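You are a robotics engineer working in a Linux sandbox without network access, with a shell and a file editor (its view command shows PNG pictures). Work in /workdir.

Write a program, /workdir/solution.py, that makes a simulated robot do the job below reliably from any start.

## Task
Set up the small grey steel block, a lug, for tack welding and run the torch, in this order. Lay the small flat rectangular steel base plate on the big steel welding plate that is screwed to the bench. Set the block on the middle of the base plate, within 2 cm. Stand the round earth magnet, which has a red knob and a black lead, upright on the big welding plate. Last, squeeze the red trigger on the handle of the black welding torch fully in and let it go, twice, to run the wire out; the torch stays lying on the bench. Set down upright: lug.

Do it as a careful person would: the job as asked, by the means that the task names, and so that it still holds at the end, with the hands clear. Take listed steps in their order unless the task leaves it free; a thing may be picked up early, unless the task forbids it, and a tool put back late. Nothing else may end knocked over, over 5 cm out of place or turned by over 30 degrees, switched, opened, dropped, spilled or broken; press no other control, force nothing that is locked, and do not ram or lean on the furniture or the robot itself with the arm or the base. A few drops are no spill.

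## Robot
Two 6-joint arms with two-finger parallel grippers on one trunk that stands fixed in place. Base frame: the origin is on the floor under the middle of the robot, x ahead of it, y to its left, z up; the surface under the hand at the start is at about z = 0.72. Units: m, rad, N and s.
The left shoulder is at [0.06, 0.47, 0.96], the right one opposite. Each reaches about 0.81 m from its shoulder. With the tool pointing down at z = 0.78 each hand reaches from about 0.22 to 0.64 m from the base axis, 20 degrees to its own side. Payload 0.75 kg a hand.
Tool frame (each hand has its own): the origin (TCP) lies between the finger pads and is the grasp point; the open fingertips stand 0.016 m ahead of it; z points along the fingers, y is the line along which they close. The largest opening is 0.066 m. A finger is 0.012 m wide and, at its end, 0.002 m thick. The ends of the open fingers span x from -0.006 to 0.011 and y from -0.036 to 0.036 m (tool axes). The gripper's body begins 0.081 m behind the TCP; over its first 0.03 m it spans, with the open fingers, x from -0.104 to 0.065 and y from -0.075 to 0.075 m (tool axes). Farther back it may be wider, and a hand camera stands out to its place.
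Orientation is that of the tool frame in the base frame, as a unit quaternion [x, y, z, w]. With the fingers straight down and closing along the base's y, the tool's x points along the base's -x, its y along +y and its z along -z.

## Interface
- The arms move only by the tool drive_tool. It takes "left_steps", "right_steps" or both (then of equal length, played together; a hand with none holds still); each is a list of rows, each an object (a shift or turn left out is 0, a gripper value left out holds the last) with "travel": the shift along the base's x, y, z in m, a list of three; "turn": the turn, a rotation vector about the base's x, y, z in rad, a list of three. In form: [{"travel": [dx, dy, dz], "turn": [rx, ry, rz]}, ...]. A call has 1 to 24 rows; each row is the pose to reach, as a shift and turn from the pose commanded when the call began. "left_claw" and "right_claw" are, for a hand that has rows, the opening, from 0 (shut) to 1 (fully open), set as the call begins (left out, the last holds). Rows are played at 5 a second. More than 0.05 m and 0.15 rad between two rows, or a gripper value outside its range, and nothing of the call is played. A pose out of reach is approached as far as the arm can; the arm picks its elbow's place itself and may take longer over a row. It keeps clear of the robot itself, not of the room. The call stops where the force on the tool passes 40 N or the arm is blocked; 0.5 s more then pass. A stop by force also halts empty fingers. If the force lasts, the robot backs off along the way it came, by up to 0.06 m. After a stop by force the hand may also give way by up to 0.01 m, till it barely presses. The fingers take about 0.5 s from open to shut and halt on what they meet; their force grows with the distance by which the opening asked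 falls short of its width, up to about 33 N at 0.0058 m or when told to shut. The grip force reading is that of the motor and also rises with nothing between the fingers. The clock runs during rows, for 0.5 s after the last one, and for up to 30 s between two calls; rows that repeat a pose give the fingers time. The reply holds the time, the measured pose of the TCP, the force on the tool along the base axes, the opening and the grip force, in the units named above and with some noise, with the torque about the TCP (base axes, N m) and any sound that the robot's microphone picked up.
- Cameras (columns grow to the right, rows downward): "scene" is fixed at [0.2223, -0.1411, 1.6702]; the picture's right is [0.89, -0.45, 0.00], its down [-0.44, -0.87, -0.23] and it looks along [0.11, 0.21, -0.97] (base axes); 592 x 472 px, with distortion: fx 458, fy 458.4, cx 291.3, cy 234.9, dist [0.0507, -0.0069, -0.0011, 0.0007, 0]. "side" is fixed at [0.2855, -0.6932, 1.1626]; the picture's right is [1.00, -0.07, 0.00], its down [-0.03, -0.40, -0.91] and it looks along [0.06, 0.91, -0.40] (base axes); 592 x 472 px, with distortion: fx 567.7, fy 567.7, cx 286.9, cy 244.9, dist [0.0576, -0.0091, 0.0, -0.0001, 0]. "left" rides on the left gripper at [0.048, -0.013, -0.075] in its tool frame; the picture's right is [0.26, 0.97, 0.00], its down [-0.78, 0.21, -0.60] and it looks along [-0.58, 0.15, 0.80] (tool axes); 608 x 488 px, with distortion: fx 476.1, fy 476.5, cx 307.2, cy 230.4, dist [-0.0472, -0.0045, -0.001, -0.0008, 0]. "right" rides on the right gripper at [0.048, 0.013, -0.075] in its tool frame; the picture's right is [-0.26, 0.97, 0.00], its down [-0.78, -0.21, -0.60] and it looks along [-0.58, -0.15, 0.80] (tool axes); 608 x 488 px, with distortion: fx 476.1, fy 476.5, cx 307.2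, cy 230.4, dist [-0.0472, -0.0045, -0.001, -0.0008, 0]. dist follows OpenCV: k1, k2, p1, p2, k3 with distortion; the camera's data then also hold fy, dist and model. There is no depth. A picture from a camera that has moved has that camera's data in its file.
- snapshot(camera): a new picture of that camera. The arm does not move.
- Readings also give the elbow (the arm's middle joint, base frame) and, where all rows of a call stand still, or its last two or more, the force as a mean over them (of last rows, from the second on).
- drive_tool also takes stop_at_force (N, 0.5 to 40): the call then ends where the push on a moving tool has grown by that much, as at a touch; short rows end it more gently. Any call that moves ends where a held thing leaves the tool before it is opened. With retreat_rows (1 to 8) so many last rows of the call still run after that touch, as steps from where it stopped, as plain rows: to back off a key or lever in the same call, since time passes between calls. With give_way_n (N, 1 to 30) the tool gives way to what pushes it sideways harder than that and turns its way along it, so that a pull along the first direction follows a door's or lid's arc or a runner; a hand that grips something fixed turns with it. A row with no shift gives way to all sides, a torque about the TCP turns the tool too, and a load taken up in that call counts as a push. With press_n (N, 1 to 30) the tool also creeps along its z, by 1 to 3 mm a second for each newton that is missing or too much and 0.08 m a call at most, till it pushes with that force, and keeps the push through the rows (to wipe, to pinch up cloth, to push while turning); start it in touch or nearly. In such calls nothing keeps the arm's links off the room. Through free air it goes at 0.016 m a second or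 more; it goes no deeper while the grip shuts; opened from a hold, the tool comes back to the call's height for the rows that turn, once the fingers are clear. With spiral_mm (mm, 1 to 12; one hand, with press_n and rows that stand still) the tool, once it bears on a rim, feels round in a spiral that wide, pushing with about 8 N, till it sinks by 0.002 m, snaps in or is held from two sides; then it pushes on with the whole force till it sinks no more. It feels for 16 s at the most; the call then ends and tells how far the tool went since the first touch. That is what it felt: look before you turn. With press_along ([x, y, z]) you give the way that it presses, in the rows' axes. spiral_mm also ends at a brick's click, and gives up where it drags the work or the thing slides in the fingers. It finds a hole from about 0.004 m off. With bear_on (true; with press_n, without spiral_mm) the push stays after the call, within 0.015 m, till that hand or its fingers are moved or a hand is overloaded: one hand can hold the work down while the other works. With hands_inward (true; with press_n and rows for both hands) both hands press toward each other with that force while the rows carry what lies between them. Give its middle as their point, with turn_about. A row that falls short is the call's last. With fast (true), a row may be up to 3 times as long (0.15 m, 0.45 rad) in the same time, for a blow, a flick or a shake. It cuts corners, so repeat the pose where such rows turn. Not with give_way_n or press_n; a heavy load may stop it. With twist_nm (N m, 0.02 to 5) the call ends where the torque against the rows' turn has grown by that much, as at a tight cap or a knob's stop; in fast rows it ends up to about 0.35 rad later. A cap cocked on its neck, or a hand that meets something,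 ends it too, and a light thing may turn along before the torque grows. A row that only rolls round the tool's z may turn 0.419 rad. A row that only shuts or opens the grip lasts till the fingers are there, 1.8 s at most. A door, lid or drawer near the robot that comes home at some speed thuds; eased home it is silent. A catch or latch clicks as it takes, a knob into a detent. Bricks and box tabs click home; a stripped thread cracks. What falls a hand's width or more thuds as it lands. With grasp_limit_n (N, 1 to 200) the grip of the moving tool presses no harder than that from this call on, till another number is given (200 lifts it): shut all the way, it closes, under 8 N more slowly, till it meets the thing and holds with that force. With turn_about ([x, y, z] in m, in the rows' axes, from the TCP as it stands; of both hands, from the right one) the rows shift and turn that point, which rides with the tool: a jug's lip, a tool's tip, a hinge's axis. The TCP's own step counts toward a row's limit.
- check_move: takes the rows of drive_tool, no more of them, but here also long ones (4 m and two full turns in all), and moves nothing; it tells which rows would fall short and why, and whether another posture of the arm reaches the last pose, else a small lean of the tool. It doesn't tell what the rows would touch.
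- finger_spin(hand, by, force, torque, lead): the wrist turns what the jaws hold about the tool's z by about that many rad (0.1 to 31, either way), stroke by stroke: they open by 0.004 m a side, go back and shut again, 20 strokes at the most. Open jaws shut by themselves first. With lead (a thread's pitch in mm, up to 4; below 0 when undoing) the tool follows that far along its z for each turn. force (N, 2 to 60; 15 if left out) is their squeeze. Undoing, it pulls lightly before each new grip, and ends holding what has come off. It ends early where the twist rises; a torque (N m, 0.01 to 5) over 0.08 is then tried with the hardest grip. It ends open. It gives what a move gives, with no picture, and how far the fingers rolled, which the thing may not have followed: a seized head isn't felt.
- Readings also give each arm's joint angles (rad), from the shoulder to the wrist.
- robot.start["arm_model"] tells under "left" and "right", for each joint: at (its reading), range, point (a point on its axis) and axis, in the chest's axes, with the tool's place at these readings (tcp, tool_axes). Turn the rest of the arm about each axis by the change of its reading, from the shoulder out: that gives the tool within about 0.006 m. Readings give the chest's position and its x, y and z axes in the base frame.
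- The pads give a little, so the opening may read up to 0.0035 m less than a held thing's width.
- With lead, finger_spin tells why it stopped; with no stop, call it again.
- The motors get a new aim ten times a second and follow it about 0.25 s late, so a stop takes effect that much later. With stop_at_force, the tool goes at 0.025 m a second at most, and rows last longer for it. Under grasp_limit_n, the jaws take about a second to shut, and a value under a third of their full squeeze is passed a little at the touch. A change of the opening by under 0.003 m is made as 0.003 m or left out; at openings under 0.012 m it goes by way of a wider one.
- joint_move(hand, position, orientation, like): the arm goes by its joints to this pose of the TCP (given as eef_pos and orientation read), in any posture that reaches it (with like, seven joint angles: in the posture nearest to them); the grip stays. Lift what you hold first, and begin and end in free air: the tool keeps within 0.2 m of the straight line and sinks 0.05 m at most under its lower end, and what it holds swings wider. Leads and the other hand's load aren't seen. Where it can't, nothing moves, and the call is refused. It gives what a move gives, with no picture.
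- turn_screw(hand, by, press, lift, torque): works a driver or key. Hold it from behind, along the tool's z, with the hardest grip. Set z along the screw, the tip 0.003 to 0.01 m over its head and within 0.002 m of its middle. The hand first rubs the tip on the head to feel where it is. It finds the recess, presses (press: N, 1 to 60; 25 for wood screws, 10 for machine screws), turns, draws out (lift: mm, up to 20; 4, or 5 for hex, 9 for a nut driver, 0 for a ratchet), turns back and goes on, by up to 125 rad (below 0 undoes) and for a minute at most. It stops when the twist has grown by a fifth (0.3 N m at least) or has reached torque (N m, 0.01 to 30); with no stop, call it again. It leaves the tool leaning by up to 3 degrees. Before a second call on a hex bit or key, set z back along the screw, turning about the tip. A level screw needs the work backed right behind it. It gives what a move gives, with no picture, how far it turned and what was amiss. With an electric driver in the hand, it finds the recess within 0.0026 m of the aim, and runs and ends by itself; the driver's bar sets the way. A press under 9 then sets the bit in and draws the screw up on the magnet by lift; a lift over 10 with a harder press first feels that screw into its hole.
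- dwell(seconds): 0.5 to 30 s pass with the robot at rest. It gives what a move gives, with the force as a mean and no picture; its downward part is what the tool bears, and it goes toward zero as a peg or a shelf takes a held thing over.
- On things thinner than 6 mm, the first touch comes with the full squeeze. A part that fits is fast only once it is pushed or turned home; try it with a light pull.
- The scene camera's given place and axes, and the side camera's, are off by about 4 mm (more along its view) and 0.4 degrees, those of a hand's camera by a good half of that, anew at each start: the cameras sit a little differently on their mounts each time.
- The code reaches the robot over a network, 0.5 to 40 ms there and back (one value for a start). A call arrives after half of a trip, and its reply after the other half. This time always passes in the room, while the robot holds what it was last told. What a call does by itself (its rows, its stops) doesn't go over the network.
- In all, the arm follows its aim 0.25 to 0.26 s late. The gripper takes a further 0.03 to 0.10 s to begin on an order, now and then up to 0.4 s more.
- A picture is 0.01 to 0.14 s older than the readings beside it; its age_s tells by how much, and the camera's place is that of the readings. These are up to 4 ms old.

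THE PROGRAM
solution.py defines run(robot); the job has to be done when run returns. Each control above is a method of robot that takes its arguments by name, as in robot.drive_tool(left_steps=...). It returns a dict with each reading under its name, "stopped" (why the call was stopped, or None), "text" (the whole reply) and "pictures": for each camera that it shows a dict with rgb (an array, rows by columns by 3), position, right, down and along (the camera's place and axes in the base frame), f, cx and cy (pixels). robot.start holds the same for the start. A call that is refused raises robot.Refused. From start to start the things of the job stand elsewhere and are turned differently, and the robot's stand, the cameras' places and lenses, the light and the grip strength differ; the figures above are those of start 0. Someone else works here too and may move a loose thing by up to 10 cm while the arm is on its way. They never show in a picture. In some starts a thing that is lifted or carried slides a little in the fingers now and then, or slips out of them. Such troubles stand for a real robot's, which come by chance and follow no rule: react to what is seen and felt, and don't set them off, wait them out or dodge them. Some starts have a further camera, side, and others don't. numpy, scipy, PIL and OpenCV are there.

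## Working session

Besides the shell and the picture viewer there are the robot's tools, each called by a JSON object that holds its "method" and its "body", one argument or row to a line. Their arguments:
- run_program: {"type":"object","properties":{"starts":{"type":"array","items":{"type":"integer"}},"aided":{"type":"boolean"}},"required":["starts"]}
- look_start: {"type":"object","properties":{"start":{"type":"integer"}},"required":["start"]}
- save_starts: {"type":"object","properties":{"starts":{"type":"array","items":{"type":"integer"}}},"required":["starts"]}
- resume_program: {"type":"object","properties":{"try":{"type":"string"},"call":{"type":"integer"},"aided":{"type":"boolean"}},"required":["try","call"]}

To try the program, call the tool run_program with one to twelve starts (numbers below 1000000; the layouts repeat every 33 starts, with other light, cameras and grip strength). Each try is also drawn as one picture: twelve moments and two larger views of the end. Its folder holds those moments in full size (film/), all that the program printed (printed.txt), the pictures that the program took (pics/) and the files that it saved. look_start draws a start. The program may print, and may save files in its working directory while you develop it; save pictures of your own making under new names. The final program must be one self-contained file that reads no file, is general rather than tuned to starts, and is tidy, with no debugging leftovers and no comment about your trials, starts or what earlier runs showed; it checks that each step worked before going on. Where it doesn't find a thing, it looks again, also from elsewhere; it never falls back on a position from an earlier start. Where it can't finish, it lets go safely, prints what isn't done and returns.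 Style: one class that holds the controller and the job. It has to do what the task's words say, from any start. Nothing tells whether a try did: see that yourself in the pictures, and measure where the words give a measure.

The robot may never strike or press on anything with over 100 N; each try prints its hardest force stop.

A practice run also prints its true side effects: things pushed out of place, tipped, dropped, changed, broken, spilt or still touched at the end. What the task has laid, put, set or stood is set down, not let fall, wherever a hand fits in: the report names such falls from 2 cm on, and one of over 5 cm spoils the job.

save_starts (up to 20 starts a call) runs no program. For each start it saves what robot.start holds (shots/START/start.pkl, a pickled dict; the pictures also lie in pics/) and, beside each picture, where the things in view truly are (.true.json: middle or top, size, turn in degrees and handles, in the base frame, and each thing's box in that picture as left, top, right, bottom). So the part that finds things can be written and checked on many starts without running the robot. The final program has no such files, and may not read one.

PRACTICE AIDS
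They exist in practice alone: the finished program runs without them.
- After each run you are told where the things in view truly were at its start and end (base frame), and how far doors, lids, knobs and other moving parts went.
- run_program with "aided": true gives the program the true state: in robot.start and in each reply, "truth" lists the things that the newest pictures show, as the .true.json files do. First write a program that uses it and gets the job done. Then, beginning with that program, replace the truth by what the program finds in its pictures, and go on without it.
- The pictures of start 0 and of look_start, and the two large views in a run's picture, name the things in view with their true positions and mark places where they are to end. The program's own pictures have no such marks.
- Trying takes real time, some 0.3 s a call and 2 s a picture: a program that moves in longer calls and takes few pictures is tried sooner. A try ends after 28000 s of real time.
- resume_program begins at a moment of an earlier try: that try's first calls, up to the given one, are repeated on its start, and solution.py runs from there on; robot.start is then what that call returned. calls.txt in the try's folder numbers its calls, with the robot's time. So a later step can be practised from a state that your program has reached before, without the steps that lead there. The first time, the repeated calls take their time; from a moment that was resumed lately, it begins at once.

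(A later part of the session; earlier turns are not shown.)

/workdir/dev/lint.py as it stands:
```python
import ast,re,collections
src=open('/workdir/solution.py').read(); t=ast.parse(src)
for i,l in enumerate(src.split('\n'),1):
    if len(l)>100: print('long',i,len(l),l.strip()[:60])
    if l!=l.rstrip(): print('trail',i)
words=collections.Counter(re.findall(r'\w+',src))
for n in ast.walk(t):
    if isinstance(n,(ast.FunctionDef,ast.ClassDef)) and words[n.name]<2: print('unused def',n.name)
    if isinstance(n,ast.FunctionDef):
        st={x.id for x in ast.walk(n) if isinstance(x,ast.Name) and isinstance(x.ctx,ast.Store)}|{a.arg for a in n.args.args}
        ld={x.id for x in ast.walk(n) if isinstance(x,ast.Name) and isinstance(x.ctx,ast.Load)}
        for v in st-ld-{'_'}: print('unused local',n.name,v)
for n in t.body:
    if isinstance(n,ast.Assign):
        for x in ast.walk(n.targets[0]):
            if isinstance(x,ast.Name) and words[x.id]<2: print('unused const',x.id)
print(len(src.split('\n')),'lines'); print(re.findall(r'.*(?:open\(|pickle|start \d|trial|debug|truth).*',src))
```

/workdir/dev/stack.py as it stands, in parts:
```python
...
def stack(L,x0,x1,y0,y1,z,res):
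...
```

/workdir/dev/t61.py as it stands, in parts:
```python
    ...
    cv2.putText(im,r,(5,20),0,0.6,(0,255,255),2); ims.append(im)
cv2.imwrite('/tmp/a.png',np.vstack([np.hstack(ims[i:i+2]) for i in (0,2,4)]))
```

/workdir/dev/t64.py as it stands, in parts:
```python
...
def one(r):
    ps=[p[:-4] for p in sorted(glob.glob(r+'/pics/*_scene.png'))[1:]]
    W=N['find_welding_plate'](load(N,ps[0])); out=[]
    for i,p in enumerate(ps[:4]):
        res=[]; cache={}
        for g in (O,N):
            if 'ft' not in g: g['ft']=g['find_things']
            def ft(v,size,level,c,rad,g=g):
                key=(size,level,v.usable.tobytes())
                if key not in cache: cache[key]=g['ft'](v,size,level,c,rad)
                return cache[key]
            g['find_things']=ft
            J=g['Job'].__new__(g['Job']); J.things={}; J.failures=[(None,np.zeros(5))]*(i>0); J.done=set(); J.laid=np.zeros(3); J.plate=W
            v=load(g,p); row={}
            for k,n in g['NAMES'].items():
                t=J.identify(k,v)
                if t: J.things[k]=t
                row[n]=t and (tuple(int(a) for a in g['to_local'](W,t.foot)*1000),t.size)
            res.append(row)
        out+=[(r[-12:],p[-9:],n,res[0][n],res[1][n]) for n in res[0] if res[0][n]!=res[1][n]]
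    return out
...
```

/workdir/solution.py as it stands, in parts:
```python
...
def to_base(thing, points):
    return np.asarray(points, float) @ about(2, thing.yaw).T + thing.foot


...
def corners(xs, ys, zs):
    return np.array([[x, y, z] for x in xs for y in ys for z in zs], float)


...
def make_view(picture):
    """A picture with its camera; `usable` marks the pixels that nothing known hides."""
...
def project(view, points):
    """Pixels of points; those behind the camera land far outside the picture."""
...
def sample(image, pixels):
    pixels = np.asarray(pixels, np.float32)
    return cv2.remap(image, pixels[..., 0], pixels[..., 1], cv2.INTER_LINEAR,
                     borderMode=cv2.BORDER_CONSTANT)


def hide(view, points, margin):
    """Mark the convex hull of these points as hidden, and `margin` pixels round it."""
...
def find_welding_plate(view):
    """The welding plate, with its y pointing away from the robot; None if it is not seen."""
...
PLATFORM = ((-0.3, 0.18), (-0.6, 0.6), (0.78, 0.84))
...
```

View /workdir/runs/076_start577/film.png

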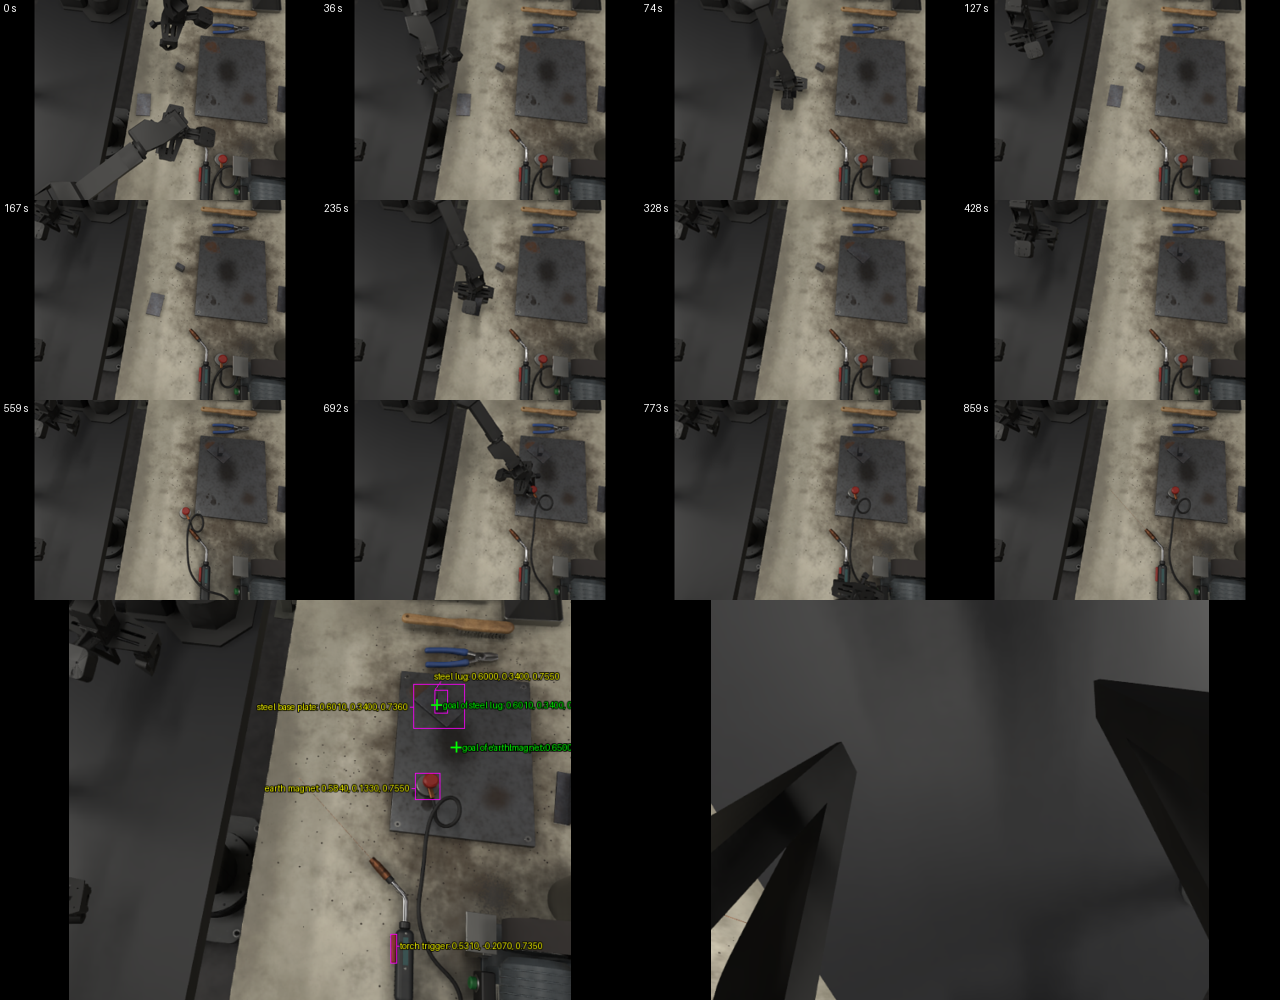

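{"method": "run_program", "body": {
  "starts": [594,595,598,599,601,602,603,604,609,612,614,616]
}}

```text
start 594: the program ran to its end; ended at 373 s after 126 calls; force stops 1, the hardest at 40 N; side effects: none; picture: runs/077_start594/film.png
truly, at the start (base frame, m): steel base plate middle [0.292, 0.04, 0.724], turned 98.0 degrees; welding plate top [0.55, 0.24, 0.732], turned -90.0 degrees; steel lug middle [0.308, 0.267, 0.735], turned 147.0 degrees; steel base plate top top [0.292, 0.04, 0.728], turned 98.0 degrees; earth magnet middle [0.577, -0.094, 0.743], turned 29.0 degrees; torch trigger middle [0.444, -0.206, 0.735], slid to -0.0 (shut 0.0, open 0.005); welding torch middle [0.435, -0.186, 0.735], turned -90.0 degrees; drive wheel middle [0.65, -0.165, 0.85], turned to 0.0 degrees (shut 0.0, open 360.0); bench grinder start button middle [0.572, -0.249, 0.765], slid to -0.0 (shut 0.0, open 0.005); bench grinder stop button middle [0.572, -0.293, 0.765], slid to -0.0 (shut 0.0, open 0.005); earth lead middle [0.565, -0.267, 0.736]; pliers middle [0.552, 0.477, 0.728], turned 5.0 degrees; quench pot middle [0.785, -0.075, 0.773], turned -90.0 degrees; angle iron offcut middle [0.775, 0.15, 0.735], turned -96.0 degrees; wire brush middle [0.535, 0.565, 0.74], turned 0.0 degrees
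truly, at the end (base frame, m): steel base plate middle [0.497, 0.309, 0.736], turned 102.0 degrees; welding plate top [0.55, 0.24, 0.732], turned -90.0 degrees; steel lug middle [0.496, 0.31, 0.755], turned 152.0 degrees; steel base plate top top [0.497, 0.309, 0.74], turned 102.0 degrees; earth magnet middle [0.484, 0.105, 0.755], turned 81.0 degrees; torch trigger middle [0.443, -0.207, 0.735], slid to -0.0 (shut 0.0, open 0.005)
truly, parts that move: torch trigger slides from 0 (shut) to 5 (open) mm: -0 at the start, -0 to 5 on the way, -0 at the end; drive wheel turns from 0 (shut) to 360 (open) degrees: 0 at the start, 0 to 0 on the way, 0 at the end; bench grinder start button slides from 0 (shut) to 5 (open) mm: -0 at the start, -0 to -0 on the way, -0 at the end; bench grinder stop button slides from 0 (shut) to 5 (open) mm: -0 at the start, -0 to -0 on the way, -0 at the end; welder power switch turns from 0 (shut) to 90 (open) degrees: 90 at the start, 90 to 90 on the way, 90 at the end; current dial turns from -60 (shut) to 60 (open) degrees: 0 at the start, 0 to 0 on the way, 0 at the end
The job is done.

start 595: the program ran to its end; ended at 551 s after 206 calls; force stops 0; side effects: none; picture: runs/077_start595/film.png
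truly, at the start (base frame, m): steel base plate middle [0.323, 0.056, 0.724], turned -20.0 degrees; welding plate top [0.55, 0.24, 0.732], turned -90.0 degrees; steel lug middle [0.285, 0.276, 0.735], turned 7.0 degrees; steel base plate top top [0.323, 0.056, 0.728], turned -20.0 degrees; earth magnet middle [0.548, -0.007, 0.743], turned -150.0 degrees; torch trigger middle [0.444, -0.206, 0.735], slid to -0.0 (shut 0.0, open 0.005); pliers middle [0.552, 0.477, 0.728], turned 5.0 degrees; welding torch middle [0.435, -0.186, 0.735], turned -90.0 degrees; wire brush middle [0.535, 0.565, 0.74], turned 0.0 degrees; drive wheel middle [0.65, -0.165, 0.85], turned to 0.0 degrees (shut 0.0, open 360.0); bench grinder start button middle [0.572, -0.249, 0.765], slid to -0.0 (shut 0.0, open 0.005); bench grinder stop button middle [0.572, -0.293, 0.765], slid to -0.0 (shut 0.0, open 0.005); bench scale tare button middle [0.424, 0.685, 0.739], slid to -0.0 (shut 0.0, open 0.002); earth lead middle [0.548, -0.366, 0.728]
truly, at the end (base frame, m): steel base plate middle [0.495, 0.31, 0.736], turned -24.0 degrees; welding plate top [0.55, 0.24, 0.732], turned -90.0 degrees; steel lug middle [0.501, 0.307, 0.755], turned 16.0 degrees; steel base plate top top [0.495, 0.31, 0.74], turned -24.0 degrees; earth magnet middle [0.556, 0.108, 0.755], turned -137.0 degrees; torch trigger middle [0.444, -0.206, 0.735], slid to -0.0 (shut 0.0, open 0.005)
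truly, parts that move: torch trigger slides from 0 (shut) to 5 (open) mm: -0 at the start, -0 to 5.1 on the way, -0 at the end; drive wheel turns from 0 (shut) to 360 (open) degrees: 0 at the start, 0 to 0 on the way, 0 at the end; bench grinder start button slides from 0 (shut) to 5 (open) mm: -0 at the start, -0 to -0 on the way, -0 at the end; bench grinder stop button slides from 0 (shut) to 5 (open) mm: -0 at the start, -0 to -0 on the way, -0 at the end; bench scale tare button slides from 0 (shut) to 2 (open) mm: -0 at the start, -0 to -0 on the way, -0 at the end; welder power switch turns from 0 (shut) to 90 (open) degrees: 90 at the start, 90 to 90 on the way, 90 at the end; current dial turns from -60 (shut) to 60 (open) degrees: 0 at the start, 0 to 0 on the way, 0 at the end; trigger mode switch turns from 0 (shut) to 90 (open) degrees: 0 at the start, 0 to 0 on the way, 0 at the end
Setback: the hand does not see the thing as it was.
Setback: the left hand stopped in row 7 (left hand): the held thing left the tool; the commanded pose is now the measured one.
The job is done.

start 598: the program ran to its end; ended at 752 s after 233 calls; force stops 1, the hardest at 40 N; side effects: none; picture: runs/077_start598/film.png
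truly, at the start (base frame, m): steel base plate middle [0.341, -0.061, 0.724], turned 73.0 degrees; welding plate top [0.6, 0.19, 0.732], turned -90.0 degrees; steel lug middle [0.229, 0.235, 0.735], turned -94.0 degrees; steel base plate top top [0.341, -0.061, 0.728], turned 73.0 degrees; earth magnet middle [0.591, -0.057, 0.743], turned 64.0 degrees; torch trigger middle [0.494, -0.257, 0.735], slid to -0.0 (shut 0.0, open 0.005); welding torch middle [0.485, -0.236, 0.735], turned -90.0 degrees; drive wheel middle [0.7, -0.215, 0.85], turned to 0.0 degrees (shut 0.0, open 360.0); bench grinder start button middle [0.622, -0.299, 0.765], slid to -0.0 (shut 0.0, open 0.005); bench grinder stop button middle [0.622, -0.343, 0.765], slid to -0.0 (shut 0.0, open 0.005); earth lead middle [0.628, -0.334, 0.729]; pliers middle [0.602, 0.427, 0.728], turned 5.0 degrees
truly, at the end (base frame, m): steel base plate middle [0.544, 0.268, 0.736], turned 108.0 degrees; welding plate top [0.6, 0.19, 0.732], turned -90.0 degrees; steel lug middle [0.549, 0.274, 0.755], turned -2.0 degrees; steel base plate top top [0.544, 0.268, 0.74], turned 108.0 degrees; earth magnet middle [0.523, 0.062, 0.755], turned 72.0 degrees; torch trigger middle [0.491, -0.256, 0.735], slid to -0.0 (shut 0.0, open 0.005)
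truly, parts that move: torch trigger slides from 0 (shut) to 5 (open) mm: -0 at the start, -0 to 5.1 on the way, -0 at the end; drive wheel turns from 0 (shut) to 360 (open) degrees: 0 at the start, 0 to 0 on the way, 0 at the end; bench grinder start button slides from 0 (shut) to 5 (open) mm: -0 at the start, -0 to -0 on the way, -0 at the end; bench grinder stop button slides from 0 (shut) to 5 (open) mm: -0 at the start, -0 to -0 on the way, -0 at the end; bench scale tare button slides from 0 (shut) to 2 (open) mm: -0 at the start, -0 to -0 on the way, -0 at the end; welder power switch turns from 0 (shut) to 90 (open) degrees: 90 at the start, 90 to 90 on the way, 90 at the end; current dial turns from -60 (shut) to 60 (open) degrees: 0 at the start, 0 to 0 on the way, 0 at the end; trigger mode switch turns from 0 (shut) to 90 (open) degrees: 0 at the start, 0 to 0 on the way, 0 at the end
Setback: the right hand stopped in row 18 (right hand): the held thing left the tool; the commanded pose is now the measured one.
Setback: the left hand stopped in row 5 (left hand): the held thing left the tool; the commanded pose is now the measured one.
The job is done.

start 599: the program ran to its end; ended at 277 s after 113 calls; force stops 0; side effects: none; picture: runs/077_start599/film.png
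truly, at the start (base frame, m): steel base plate middle [0.308, 0.055, 0.724], turned 89.0 degrees; welding plate top [0.55, 0.29, 0.732], turned -90.0 degrees; steel lug middle [0.284, 0.389, 0.735], turned -39.0 degrees; steel base plate top top [0.308, 0.055, 0.728], turned 89.0 degrees; earth magnet middle [0.54, 0.036, 0.743], turned -4.0 degrees; torch trigger middle [0.444, -0.157, 0.735], slid to -0.0 (shut 0.0, open 0.005); pliers middle [0.552, 0.527, 0.728], turned 5.0 degrees; welding torch middle [0.435, -0.136, 0.735], turned -90.0 degrees; wire brush middle [0.535, 0.615, 0.74], turned 0.0 degrees; drive wheel middle [0.65, -0.115, 0.85], turned to 0.0 degrees (shut 0.0, open 360.0); bench grinder start button middle [0.572, -0.199, 0.765], slid to -0.0 (shut 0.0, open 0.005); bench grinder stop button middle [0.572, -0.243, 0.765], slid to -0.0 (shut 0.0, open 0.005); bench scale tare button middle [0.424, 0.735, 0.739], slid to -0.0 (shut 0.0, open 0.002); earth lead middle [0.572, -0.296, 0.727]
truly, at the end (base frame, m): steel base plate middle [0.493, 0.361, 0.736], turned 84.0 degrees; welding plate top [0.55, 0.29, 0.732], turned -90.0 degrees; steel lug middle [0.494, 0.354, 0.755], turned -36.0 degrees; steel base plate top top [0.493, 0.361, 0.74], turned 84.0 degrees; earth magnet middle [0.463, 0.143, 0.755], turned 18.0 degrees; torch trigger middle [0.443, -0.156, 0.735], slid to -0.0 (shut 0.0, open 0.005)
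truly, parts that move: torch trigger slides from 0 (shut) to 5 (open) mm: -0 at the start, -0 to 5 on the way, -0 at the end; drive wheel turns from 0 (shut) to 360 (open) degrees: 0 at the start, 0 to 0 on the way, 0 at the end; bench grinder start button slides from 0 (shut) to 5 (open) mm: -0 at the start, -0 to -0 on the way, -0 at the end; bench grinder stop button slides from 0 (shut) to 5 (open) mm: -0 at the start, -0 to -0 on the way, -0 at the end; bench scale tare button slides from 0 (shut) to 2 (open) mm: -0 at the start, -0 to -0 on the way, -0 at the end
The job is done.

start 601: the program ran to its end; ended at 375 s after 141 calls; force stops 1, the hardest at 40 N; side effects: none; picture: runs/077_start601/film.png
truly, at the start (base frame, m): steel base plate middle [0.261, 0.026, 0.724], turned -131.0 degrees; welding plate top [0.55, 0.19, 0.732], turned -90.0 degrees; steel lug middle [0.308, 0.247, 0.735], turned 87.0 degrees; steel base plate top top [0.261, 0.026, 0.728], turned -131.0 degrees; earth magnet middle [0.566, -0.137, 0.743], turned -33.0 degrees; torch trigger middle [0.444, -0.257, 0.735], slid to -0.0 (shut 0.0, open 0.005); welding torch middle [0.435, -0.236, 0.735], turned -90.0 degrees; earth lead middle [0.407, -0.317, 0.736]; drive wheel middle [0.65, -0.215, 0.85], turned to 0.0 degrees (shut 0.0, open 360.0); bench grinder start button middle [0.572, -0.299, 0.765], slid to -0.0 (shut 0.0, open 0.005); pliers middle [0.552, 0.427, 0.728], turned 5.0 degrees; bench grinder stop button middle [0.572, -0.343, 0.765], slid to -0.0 (shut 0.0, open 0.005)
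truly, at the end (base frame, m): steel base plate middle [0.483, 0.261, 0.736], turned -130.0 degrees; welding plate top [0.55, 0.19, 0.732], turned -90.0 degrees; steel lug middle [0.481, 0.256, 0.755], turned 91.0 degrees; steel base plate top top [0.483, 0.261, 0.74], turned -130.0 degrees; earth magnet middle [0.469, 0.061, 0.755], turned 4.0 degrees; torch trigger middle [0.443, -0.256, 0.735], slid to -0.0 (shut 0.0, open 0.005)
truly, parts that move: torch trigger slides from 0 (shut) to 5 (open) mm: -0 at the start, -0 to 5.1 on the way, -0 at the end; drive wheel turns from 0 (shut) to 360 (open) degrees: 0 at the start, 0 to 0 on the way, 0 at the end; bench grinder start button slides from 0 (shut) to 5 (open) mm: -0 at the start, -0 to -0 on the way, -0 at the end; bench grinder stop button slides from 0 (shut) to 5 (open) mm: -0 at the start, -0 to -0 on the way, -0 at the end; bench scale tare button slides from 0 (shut) to 2 (open) mm: -0 at the start, -0 to -0 on the way, -0 at the end
Setback: the left hand stopped in row 1 (left hand): the force on the tool passed its limit at 40 N (the readings are from after the stop); the commanded pose is now the measured one.
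The job is done.

start 602: the program ran to its end; ended at 452 s after 152 calls; force stops 0; side effects: none; picture: runs/077_start602/film.png
truly, at the start (base frame, m): steel base plate middle [0.255, -0.128, 0.724], turned 137.0 degrees; welding plate top [0.55, 0.19, 0.732], turned -90.0 degrees; steel lug middle [0.294, 0.232, 0.735], turned 99.0 degrees; steel base plate top top [0.255, -0.128, 0.728], turned 137.0 degrees; earth magnet middle [0.575, -0.146, 0.743], turned -119.0 degrees; torch trigger middle [0.444, -0.257, 0.735], slid to -0.0 (shut 0.0, open 0.005); welding torch middle [0.435, -0.236, 0.735], turned -90.0 degrees; drive wheel middle [0.65, -0.215, 0.85], turned to 0.0 degrees (shut 0.0, open 360.0); bench grinder start button middle [0.572, -0.299, 0.765], slid to -0.0 (shut 0.0, open 0.005); bench grinder stop button middle [0.572, -0.343, 0.765], slid to -0.0 (shut 0.0, open 0.005); earth lead middle [0.51, -0.408, 0.743]; pliers middle [0.552, 0.427, 0.728], turned 5.0 degrees; angle iron offcut middle [0.775, 0.1, 0.735], turned -96.0 degrees
truly, at the end (base frame, m): steel base plate middle [0.448, 0.189, 0.736], turned 103.0 degrees; welding plate top [0.55, 0.19, 0.732], turned -90.0 degrees; steel lug middle [0.447, 0.191, 0.755], turned 102.0 degrees; steel base plate top top [0.448, 0.189, 0.74], turned 103.0 degrees; earth magnet middle [0.458, 0.06, 0.755], turned -72.0 degrees; torch trigger middle [0.44, -0.257, 0.735], slid to -0.0 (shut 0.0, open 0.005)
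truly, parts that move: torch trigger slides from 0 (shut) to 5 (open) mm: -0 at the start, -0 to 5.1 on the way, -0 at the end; drive wheel turns from 0 (shut) to 360 (open) degrees: 0 at the start, 0 to 0 on the way, 0 at the end; bench grinder start button slides from 0 (shut) to 5 (open) mm: -0 at the start, -0 to -0 on the way, -0 at the end; bench grinder stop button slides from 0 (shut) to 5 (open) mm: -0 at the start, -0 to -0 on the way, -0 at the end; welder power switch turns from 0 (shut) to 90 (open) degrees: 90 at the start, 90 to 90 on the way, 90 at the end; current dial turns from -60 (shut) to 60 (open) degrees: 0 at the start, 0 to 0 on the way, 0 at the end; trigger mode switch turns from 0 (shut) to 90 (open) degrees: 0 at the start, 0 to 0 on the way, 0 at the end
Setback: the left hand stopped in row 19 (left hand): the held thing left the tool; the commanded pose is now the measured one.
The job is done.

start 603: the program ran to its end; ended at 573 s after 175 calls; force stops 1, the hardest at 40 N; side effects: none; picture: runs/077_start603/film.png
truly, at the start (base frame, m): steel base plate middle [0.272, 0.014, 0.724], turned 13.0 degrees; welding plate top [0.6, 0.19, 0.732], turned -90.0 degrees; steel lug middle [0.335, 0.105, 0.735], turned -52.0 degrees; steel base plate top top [0.272, 0.014, 0.728], turned 13.0 degrees; earth magnet middle [0.585, -0.096, 0.743], turned 114.0 degrees; torch trigger middle [0.494, -0.257, 0.735], slid to -0.0 (shut 0.0, open 0.005); welding torch middle [0.485, -0.236, 0.735], turned -90.0 degrees; pliers middle [0.602, 0.427, 0.728], turned 5.0 degrees; drive wheel middle [0.7, -0.215, 0.85], turned to 0.0 degrees (shut 0.0, open 360.0); bench grinder start button middle [0.622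, -0.299, 0.765], slid to -0.0 (shut 0.0, open 0.005)
truly, at the end (base frame, m): steel base plate middle [0.536, 0.282, 0.736], turned 18.0 degrees; welding plate top [0.6, 0.19, 0.732], turned -90.0 degrees; steel lug middle [0.533, 0.281, 0.755], turned -53.0 degrees; steel base plate top top [0.536, 0.282, 0.74], turned 18.0 degrees; earth magnet middle [0.49, 0.069, 0.755], turned 142.0 degrees; torch trigger middle [0.491, -0.257, 0.735], slid to -0.0 (shut 0.0, open 0.005)
truly, parts that move: torch trigger slides from 0 (shut) to 5 (open) mm: -0 at the start, -0 to 5 on the way, -0 at the end; drive wheel turns from 0 (shut) to 360 (open) degrees: 0 at the start, 0 to 0 on the way, 0 at the end; bench grinder start button slides from 0 (shut) to 5 (open) mm: -0 at the start, -0 to -0 on the way, -0 at the end; bench scale tare button slides from 0 (shut) to 2 (open) mm: -0 at the start, -0 to -0 on the way, -0 at the end; bench grinder stop button slides from 0 (shut) to 5 (open) mm: -0 at the start, -0 to -0 on the way, -0 at the end; welder power switch turns from 0 (shut) to 90 (open) degrees: 90 at the start, 90 to 90 on the way, 90 at the end; current dial turns from -60 (shut) to 60 (open) degrees: 0 at the start, 0 to 0 on the way, 0 at the end; trigger mode switch turns from 0 (shut) to 90 (open) degrees: 0 at the start, 0 to 0 on the way, 0 at the end
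Setback: the fingers shut to 0.0 m.
The job is done.

start 604: the program ran to its end; ended at 339 s after 120 calls; force stops 1, the hardest at 40 N; side effects: none; picture: runs/077_start604/film.png
truly, at the start (base frame, m): steel base plate middle [0.304, -0.05, 0.724], turned -40.0 degrees; welding plate top [0.55, 0.24, 0.732], turned -90.0 degrees; steel lug middle [0.345, 0.267, 0.735], turned -39.0 degrees; steel base plate top top [0.304, -0.05, 0.728], turned -40.0 degrees; earth magnet middle [0.562, -0.016, 0.743], turned -47.0 degrees; torch trigger middle [0.444, -0.207, 0.735], slid to -0.0 (shut 0.0, open 0.005); welding torch middle [0.435, -0.186, 0.735], turned -90.0 degrees; pliers middle [0.552, 0.477, 0.728], turned 5.0 degrees; drive wheel middle [0.65, -0.165, 0.85], turned to 0.0 degrees (shut 0.0, open 360.0); bench grinder start button middle [0.572, -0.249, 0.765], slid to -0.0 (shut 0.0, open 0.005); bench grinder stop button middle [0.572, -0.293, 0.765], slid to -0.0 (shut 0.0, open 0.005); angle iron offcut middle [0.775, 0.15, 0.735], turned -96.0 degrees; earth lead middle [0.555, -0.361, 0.727]
truly, at the end (base frame, m): steel base plate middle [0.498, 0.301, 0.736], turned -73.0 degrees; welding plate top [0.55, 0.24, 0.732], turned -90.0 degrees; steel lug middle [0.499, 0.3, 0.755], turned -32.0 degrees; steel base plate top top [0.498, 0.301, 0.74], turned -73.0 degrees; earth magnet middle [0.475, 0.097, 0.755], turned -18.0 degrees; torch trigger middle [0.441, -0.205, 0.735], slid to -0.0 (shut 0.0, open 0.005)
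truly, parts that move: torch trigger slides from 0 (shut) to 5 (open) mm: -0 at the start, -0 to 5.1 on the way, -0 at the end; drive wheel turns from 0 (shut) to 360 (open) degrees: 0 at the start, 0 to 0 on the way, 0 at the end; bench grinder start button slides from 0 (shut) to 5 (open) mm: -0 at the start, -0 to -0 on the way, -0 at the end; bench grinder stop button slides from 0 (shut) to 5 (open) mm: -0 at the start, -0 to -0 on the way, -0 at the end; welder power switch turns from 0 (shut) to 90 (open) degrees: 90 at the start, 90 to 90 on the way, 90 at the end; current dial turns from -60 (shut) to 60 (open) degrees: 0 at the start, 0 to 0 on the way, 0 at the end; trigger mode switch turns from 0 (shut) to 90 (open) degrees: 0 at the start, 0 to 0 on the way, 0 at the end
The job is done.

start 609: the program ran to its end; ended at 634 s after 216 calls; force stops 3, the hardest at 40 N; side effects: none; picture: runs/077_start609/film.png
truly, at the start (base frame, m): steel base plate middle [0.262, 0.166, 0.724], turned 80.0 degrees; welding plate top [0.55, 0.29, 0.732], turned -90.0 degrees; steel lug middle [0.353, 0.365, 0.735], turned -87.0 degrees; steel base plate top top [0.262, 0.166, 0.728], turned 80.0 degrees; earth magnet middle [0.558, -0.035, 0.743], turned 30.0 degrees; torch trigger middle [0.444, -0.157, 0.735], slid to -0.0 (shut 0.0, open 0.005); welding torch middle [0.435, -0.136, 0.735], turned -90.0 degrees; pliers middle [0.552, 0.527, 0.728], turned 5.0 degrees; drive wheel middle [0.65, -0.115, 0.85], turned to 0.0 degrees (shut 0.0, open 360.0); bench grinder start button middle [0.572, -0.199, 0.765], slid to -0.0 (shut 0.0, open 0.005); earth lead middle [0.554, -0.214, 0.733]; wire brush middle [0.535, 0.615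, 0.74], turned 0.0 degrees; bench grinder stop button middle [0.572, -0.243, 0.765], slid to -0.0 (shut 0.0, open 0.005); bench scale tare button middle [0.424, 0.735, 0.739], slid to -0.0 (shut 0.0, open 0.002)
truly, at the end (base frame, m): steel base plate middle [0.496, 0.356, 0.736], turned 81.0 degrees; welding plate top [0.55, 0.29, 0.732], turned -90.0 degrees; steel lug middle [0.499, 0.362, 0.755], turned -90.0 degrees; steel base plate top top [0.496, 0.356, 0.74], turned 81.0 degrees; earth magnet middle [0.472, 0.159, 0.755], turned 71.0 degrees; torch trigger middle [0.441, -0.156, 0.735], slid to -0.0 (shut 0.0, open 0.005)
truly, parts that move: torch trigger slides from 0 (shut) to 5 (open) mm: -0 at the start, -0 to 5.1 on the way, -0 at the end; drive wheel turns from 0 (shut) to 360 (open) degrees: 0 at the start, 0 to 0 on the way, 0 at the end; bench grinder start button slides from 0 (shut) to 5 (open) mm: -0 at the start, -0 to -0 on the way, -0 at the end; bench grinder stop button slides from 0 (shut) to 5 (open) mm: -0 at the start, -0 to -0 on the way, -0 at the end; bench scale tare button slides from 0 (shut) to 2 (open) mm: -0 at the start, -0 to -0 on the way, -0 at the end; current dial turns from -60 (shut) to 60 (open) degrees: 0 at the start, 0 to 0 on the way, 0 at the end
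Setback: the left hand stopped in row 1 (left hand): the force on the tool passed its limit at 40 N (the readings are from after the stop); the commanded pose is now the measured one.
Setback: the left hand stopped in row 1 (left hand): the force on the tool passed its limit at 40 N (the readings are from after the stop); the commanded pose is now the measured one.
The job is done.

start 612: the program ran to its end; ended at 524 s after 167 calls; force stops 1, the hardest at 40 N; side effects: none; picture: runs/077_start612/film.png
truly, at the start (base frame, m): steel base plate middle [0.263, -0.102, 0.724], turned -140.0 degrees; welding plate top [0.6, 0.19, 0.732], turned -90.0 degrees; steel lug middle [0.4, 0.042, 0.735], turned 85.0 degrees; steel base plate top top [0.263, -0.102, 0.728], turned -140.0 degrees; earth magnet middle [0.591, -0.1, 0.743], turned 92.0 degrees; torch trigger middle [0.494, -0.256, 0.735], slid to -0.0 (shut 0.0, open 0.005); welding torch middle [0.485, -0.236, 0.735], turned -90.0 degrees; earth lead middle [0.574, -0.312, 0.73]; bench grinder start button middle [0.622, -0.299, 0.765], slid to -0.0 (shut 0.0, open 0.005); bench grinder stop button middle [0.622, -0.343, 0.765], slid to -0.0 (shut 0.0, open 0.005); drive wheel middle [0.7, -0.215, 0.85], turned to 0.0 degrees (shut 0.0, open 360.0); welder power switch middle [0.579, -0.606, 0.841], turned to 90.0 degrees (shut 0.0, open 90.0)
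truly, at the end (base frame, m): steel base plate middle [0.539, 0.269, 0.736], turned 139.0 degrees; welding plate top [0.6, 0.19, 0.732], turned -90.0 degrees; steel lug middle [0.541, 0.274, 0.755], turned 90.0 degrees; steel base plate top top [0.539, 0.269, 0.74], turned 139.0 degrees; earth magnet middle [0.515, 0.08, 0.755], turned 115.0 degrees; torch trigger middle [0.492, -0.256, 0.735], slid to -0.0 (shut 0.0, open 0.005)
truly, parts that move: torch trigger slides from 0 (shut) to 5 (open) mm: -0 at the start, -0 to 5 on the way, -0 at the end; bench grinder start button slides from 0 (shut) to 5 (open) mm: -0 at the start, -0 to -0 on the way, -0 at the end; bench grinder stop button slides from 0 (shut) to 5 (open) mm: -0 at the start, -0 to -0 on the way, -0 at the end; drive wheel turns from 0 (shut) to 360 (open) degrees: 0 at the start, 0 to 0 on the way, 0 at the end; welder power switch turns from 0 (shut) to 90 (open) degrees: 90 at the start, 90 to 90 on the way, 90 at the end
The job is done.

start 614: the program ran to its end; ended at 1078 s after 305 calls; force stops 0; side effects: none; picture: runs/077_start614/film.png
truly, at the start (base frame, m): steel base plate middle [0.28, 0.037, 0.724], turned 33.0 degrees; welding plate top [0.65, 0.24, 0.732], turned -90.0 degrees; steel lug middle [0.266, 0.302, 0.735], turned -46.0 degrees; steel base plate top top [0.28, 0.037, 0.728], turned 33.0 degrees; earth magnet middle [0.64, -0.105, 0.743], turned 175.0 degrees; torch trigger middle [0.544, -0.206, 0.735], slid to -0.0 (shut 0.0, open 0.005); welding torch middle [0.535, -0.186, 0.735], turned -90.0 degrees; earth lead middle [0.584, -0.306, 0.749]; bench grinder start button middle [0.672, -0.249, 0.765], slid to -0.0 (shut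 0.0, open 0.005); bench grinder stop button middle [0.672, -0.293, 0.765], slid to -0.0 (shut 0.0, open 0.005); drive wheel middle [0.75, -0.165, 0.85], turned to 0.0 degrees (shut 0.0, open 360.0); pliers middle [0.652, 0.477, 0.728], turned 5.0 degrees
truly, at the end (base frame, m): steel base plate middle [0.601, 0.342, 0.736], turned 16.0 degrees; welding plate top [0.65, 0.24, 0.732], turned -90.0 degrees; steel lug middle [0.603, 0.34, 0.755], turned -163.0 degrees; steel base plate top top [0.601, 0.342, 0.74], turned 16.0 degrees; earth magnet middle [0.567, 0.185, 0.755], turned -124.0 degrees; torch trigger middle [0.533, -0.207, 0.735], slid to -0.0 (shut 0.0, open 0.005)
truly, parts that move: torch trigger slides from 0 (shut) to 5 (open) mm: -0 at the start, -0 to 5 on the way, -0 at the end; bench grinder start button slides from 0 (shut) to 5 (open) mm: -0 at the start, -0 to -0 on the way, -0 at the end; bench grinder stop button slides from 0 (shut) to 5 (open) mm: -0 at the start, -0 to -0 on the way, -0 at the end; drive wheel turns from 0 (shut) to 360 (open) degrees: 0 at the start, 0 to 0 on the way, 0 at the end; welder power switch turns from 0 (shut) to 90 (open) degrees: 90 at the start, 90 to 90 on the way, 90 at the end
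Setback: the left hand stopped in row 20 (left hand): the held thing left the tool; the commanded pose is now the measured one.
Setback: the earth magnet has slipped from the fingers.
Setback: the hand does not see the thing as it was.
The job is done.

start 616: the program ran to its end; ended at 364 s after 136 calls; force stops 1, the hardest at 40 N; side effects: none; picture: runs/077_start616/film.png
truly, at the start (base frame, m): steel base plate middle [0.242, 0.053, 0.724], turned -77.0 degrees; welding plate top [0.55, 0.19, 0.732], turned -90.0 degrees; steel lug middle [0.27, 0.166, 0.735], turned 88.0 degrees; steel base plate top top [0.242, 0.053, 0.728], turned -77.0 degrees; earth magnet middle [0.578, -0.137, 0.743], turned -49.0 degrees; torch trigger middle [0.444, -0.257, 0.735], slid to -0.0 (shut 0.0, open 0.005); welding torch middle [0.435, -0.236, 0.735], turned -90.0 degrees; drive wheel middle [0.65, -0.215, 0.85], turned to 0.0 degrees (shut 0.0, open 360.0); bench grinder start button middle [0.572, -0.299, 0.765], slid to -0.0 (shut 0.0, open 0.005); bench grinder stop button middle [0.572, -0.343, 0.765], slid to -0.0 (shut 0.0, open 0.005); earth lead middle [0.541, -0.423, 0.736]
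truly, at the end (base frame, m): steel base plate middle [0.488, 0.254, 0.736], turned -83.0 degrees; welding plate top [0.55, 0.19, 0.732], turned -90.0 degrees; steel lug middle [0.485, 0.254, 0.755], turned 87.0 degrees; steel base plate top top [0.488, 0.254, 0.74], turned -83.0 degrees; earth magnet middle [0.461, 0.059, 0.755], turned 0.0 degrees; torch trigger middle [0.442, -0.256, 0.735], slid to -0.0 (shut 0.0, open 0.005)
truly, parts that move: torch trigger slides from 0 (shut) to 5 (open) mm: -0 at the start, -0 to 5.1 on the way, -0 at the end; drive wheel turns from 0 (shut) to 360 (open) degrees: 0 at the start, 0 to 0 on the way, 0 at the end; bench grinder start button slides from 0 (shut) to 5 (open) mm: -0 at the start, -0 to -0 on the way, -0 at the end; bench grinder stop button slides from 0 (shut) to 5 (open) mm: -0 at the start, -0 to -0 on the way, -0 at the end; bench scale tare button slides from 0 (shut) to 2 (open) mm: -0 at the start, -0 to -0 on the way, -0 at the end; welder power switch turns from 0 (shut) to 90 (open) degrees: 90 at the start, 90 to 90 on the way, 90 at the end; current dial turns from -60 (shut) to 60 (open) degrees: 0 at the start, 0 to 0 on the way, 0 at the end; trigger mode switch turns from 0 (shut) to 90 (open) degrees: 0 at the start, 0 to 0 on the way, 0 at the end
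The job is done.
```

```bash
cd /workdir; for r in runs/07[67]_start*; do cmp -s $r/solution.py solution.py || echo differs $r; done; python3 dev/lint.py; grep -c "The job is done" runs/07[67]_start*/printed.txt | grep -c ':1'; echo slips; grep -lE "left the tool|slipped" runs/07[67]_start*/printed.txt | wc -l; cat runs/07[67]_start*/printed.txt | grep -cE "left the tool|slipped"; cd dev; cat > t65.py <<'E'
import json, cv2, glob, numpy as np
exec(open('../solution.py').read())
def load(p):
    j=json.load(open(p+'.json')); j['rgb']=cv2.imread(p+'.png')[...,::-1].copy(); return make_view(j)
ims=[]
for r in sorted(glob.glob('../runs/07[67]_start*')):
    ps=[p[:-4] for p in sorted(glob.glob(r+'/pics/*_scene.png'))]
    v=load(ps[1]); hide(v,corners(*PLATFORM),2); W=find_welding_plate(v); v=load(ps[-1])
    xs=np.arange(-0.22,0.53,0.0017); ys=np.arange(0.17,-0.22,-0.0017)
    g=np.stack([*np.meshgrid(xs,ys),np.full((len(ys),len(xs)),0.012)],-1)
    im=(sample(v.rgb,project(v,to_base(W,g)))[...,::-1]*1.4).clip(0,255).astype(np.uint8).copy()
    cv2.putText(im,r[-3:],(5,20),0,0.6,(0,255,255),2); ims.append(im)
cv2.imwrite('/tmp/a.png',np.vstack([np.hstack(ims[i:i+4]) for i in range(0,24,4)]))
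E
python3 t65.py
```

```text
unused def __init__
1636 lines
[]
24
slips
9
16
```

View /tmp/a.png

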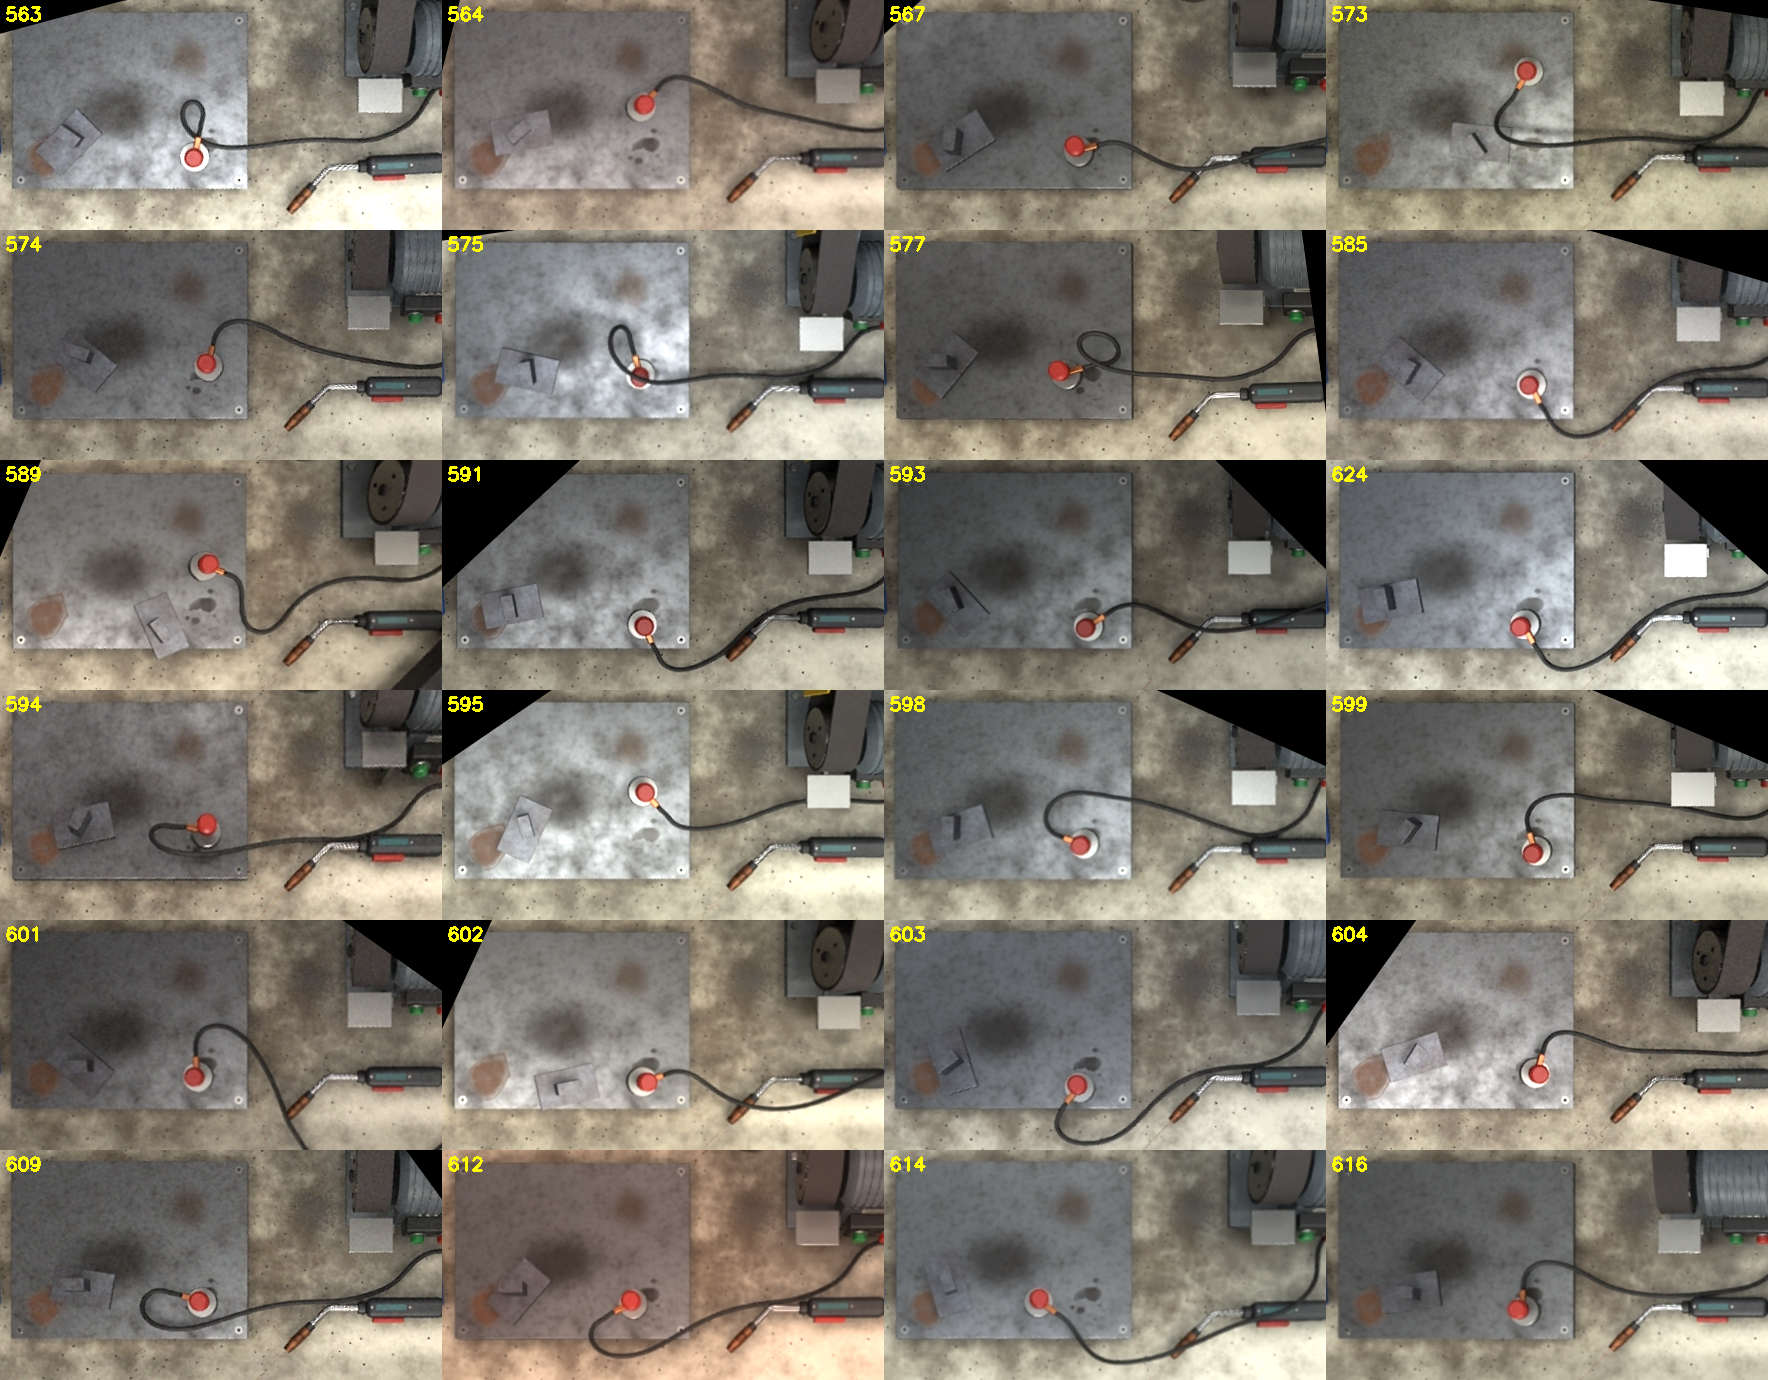

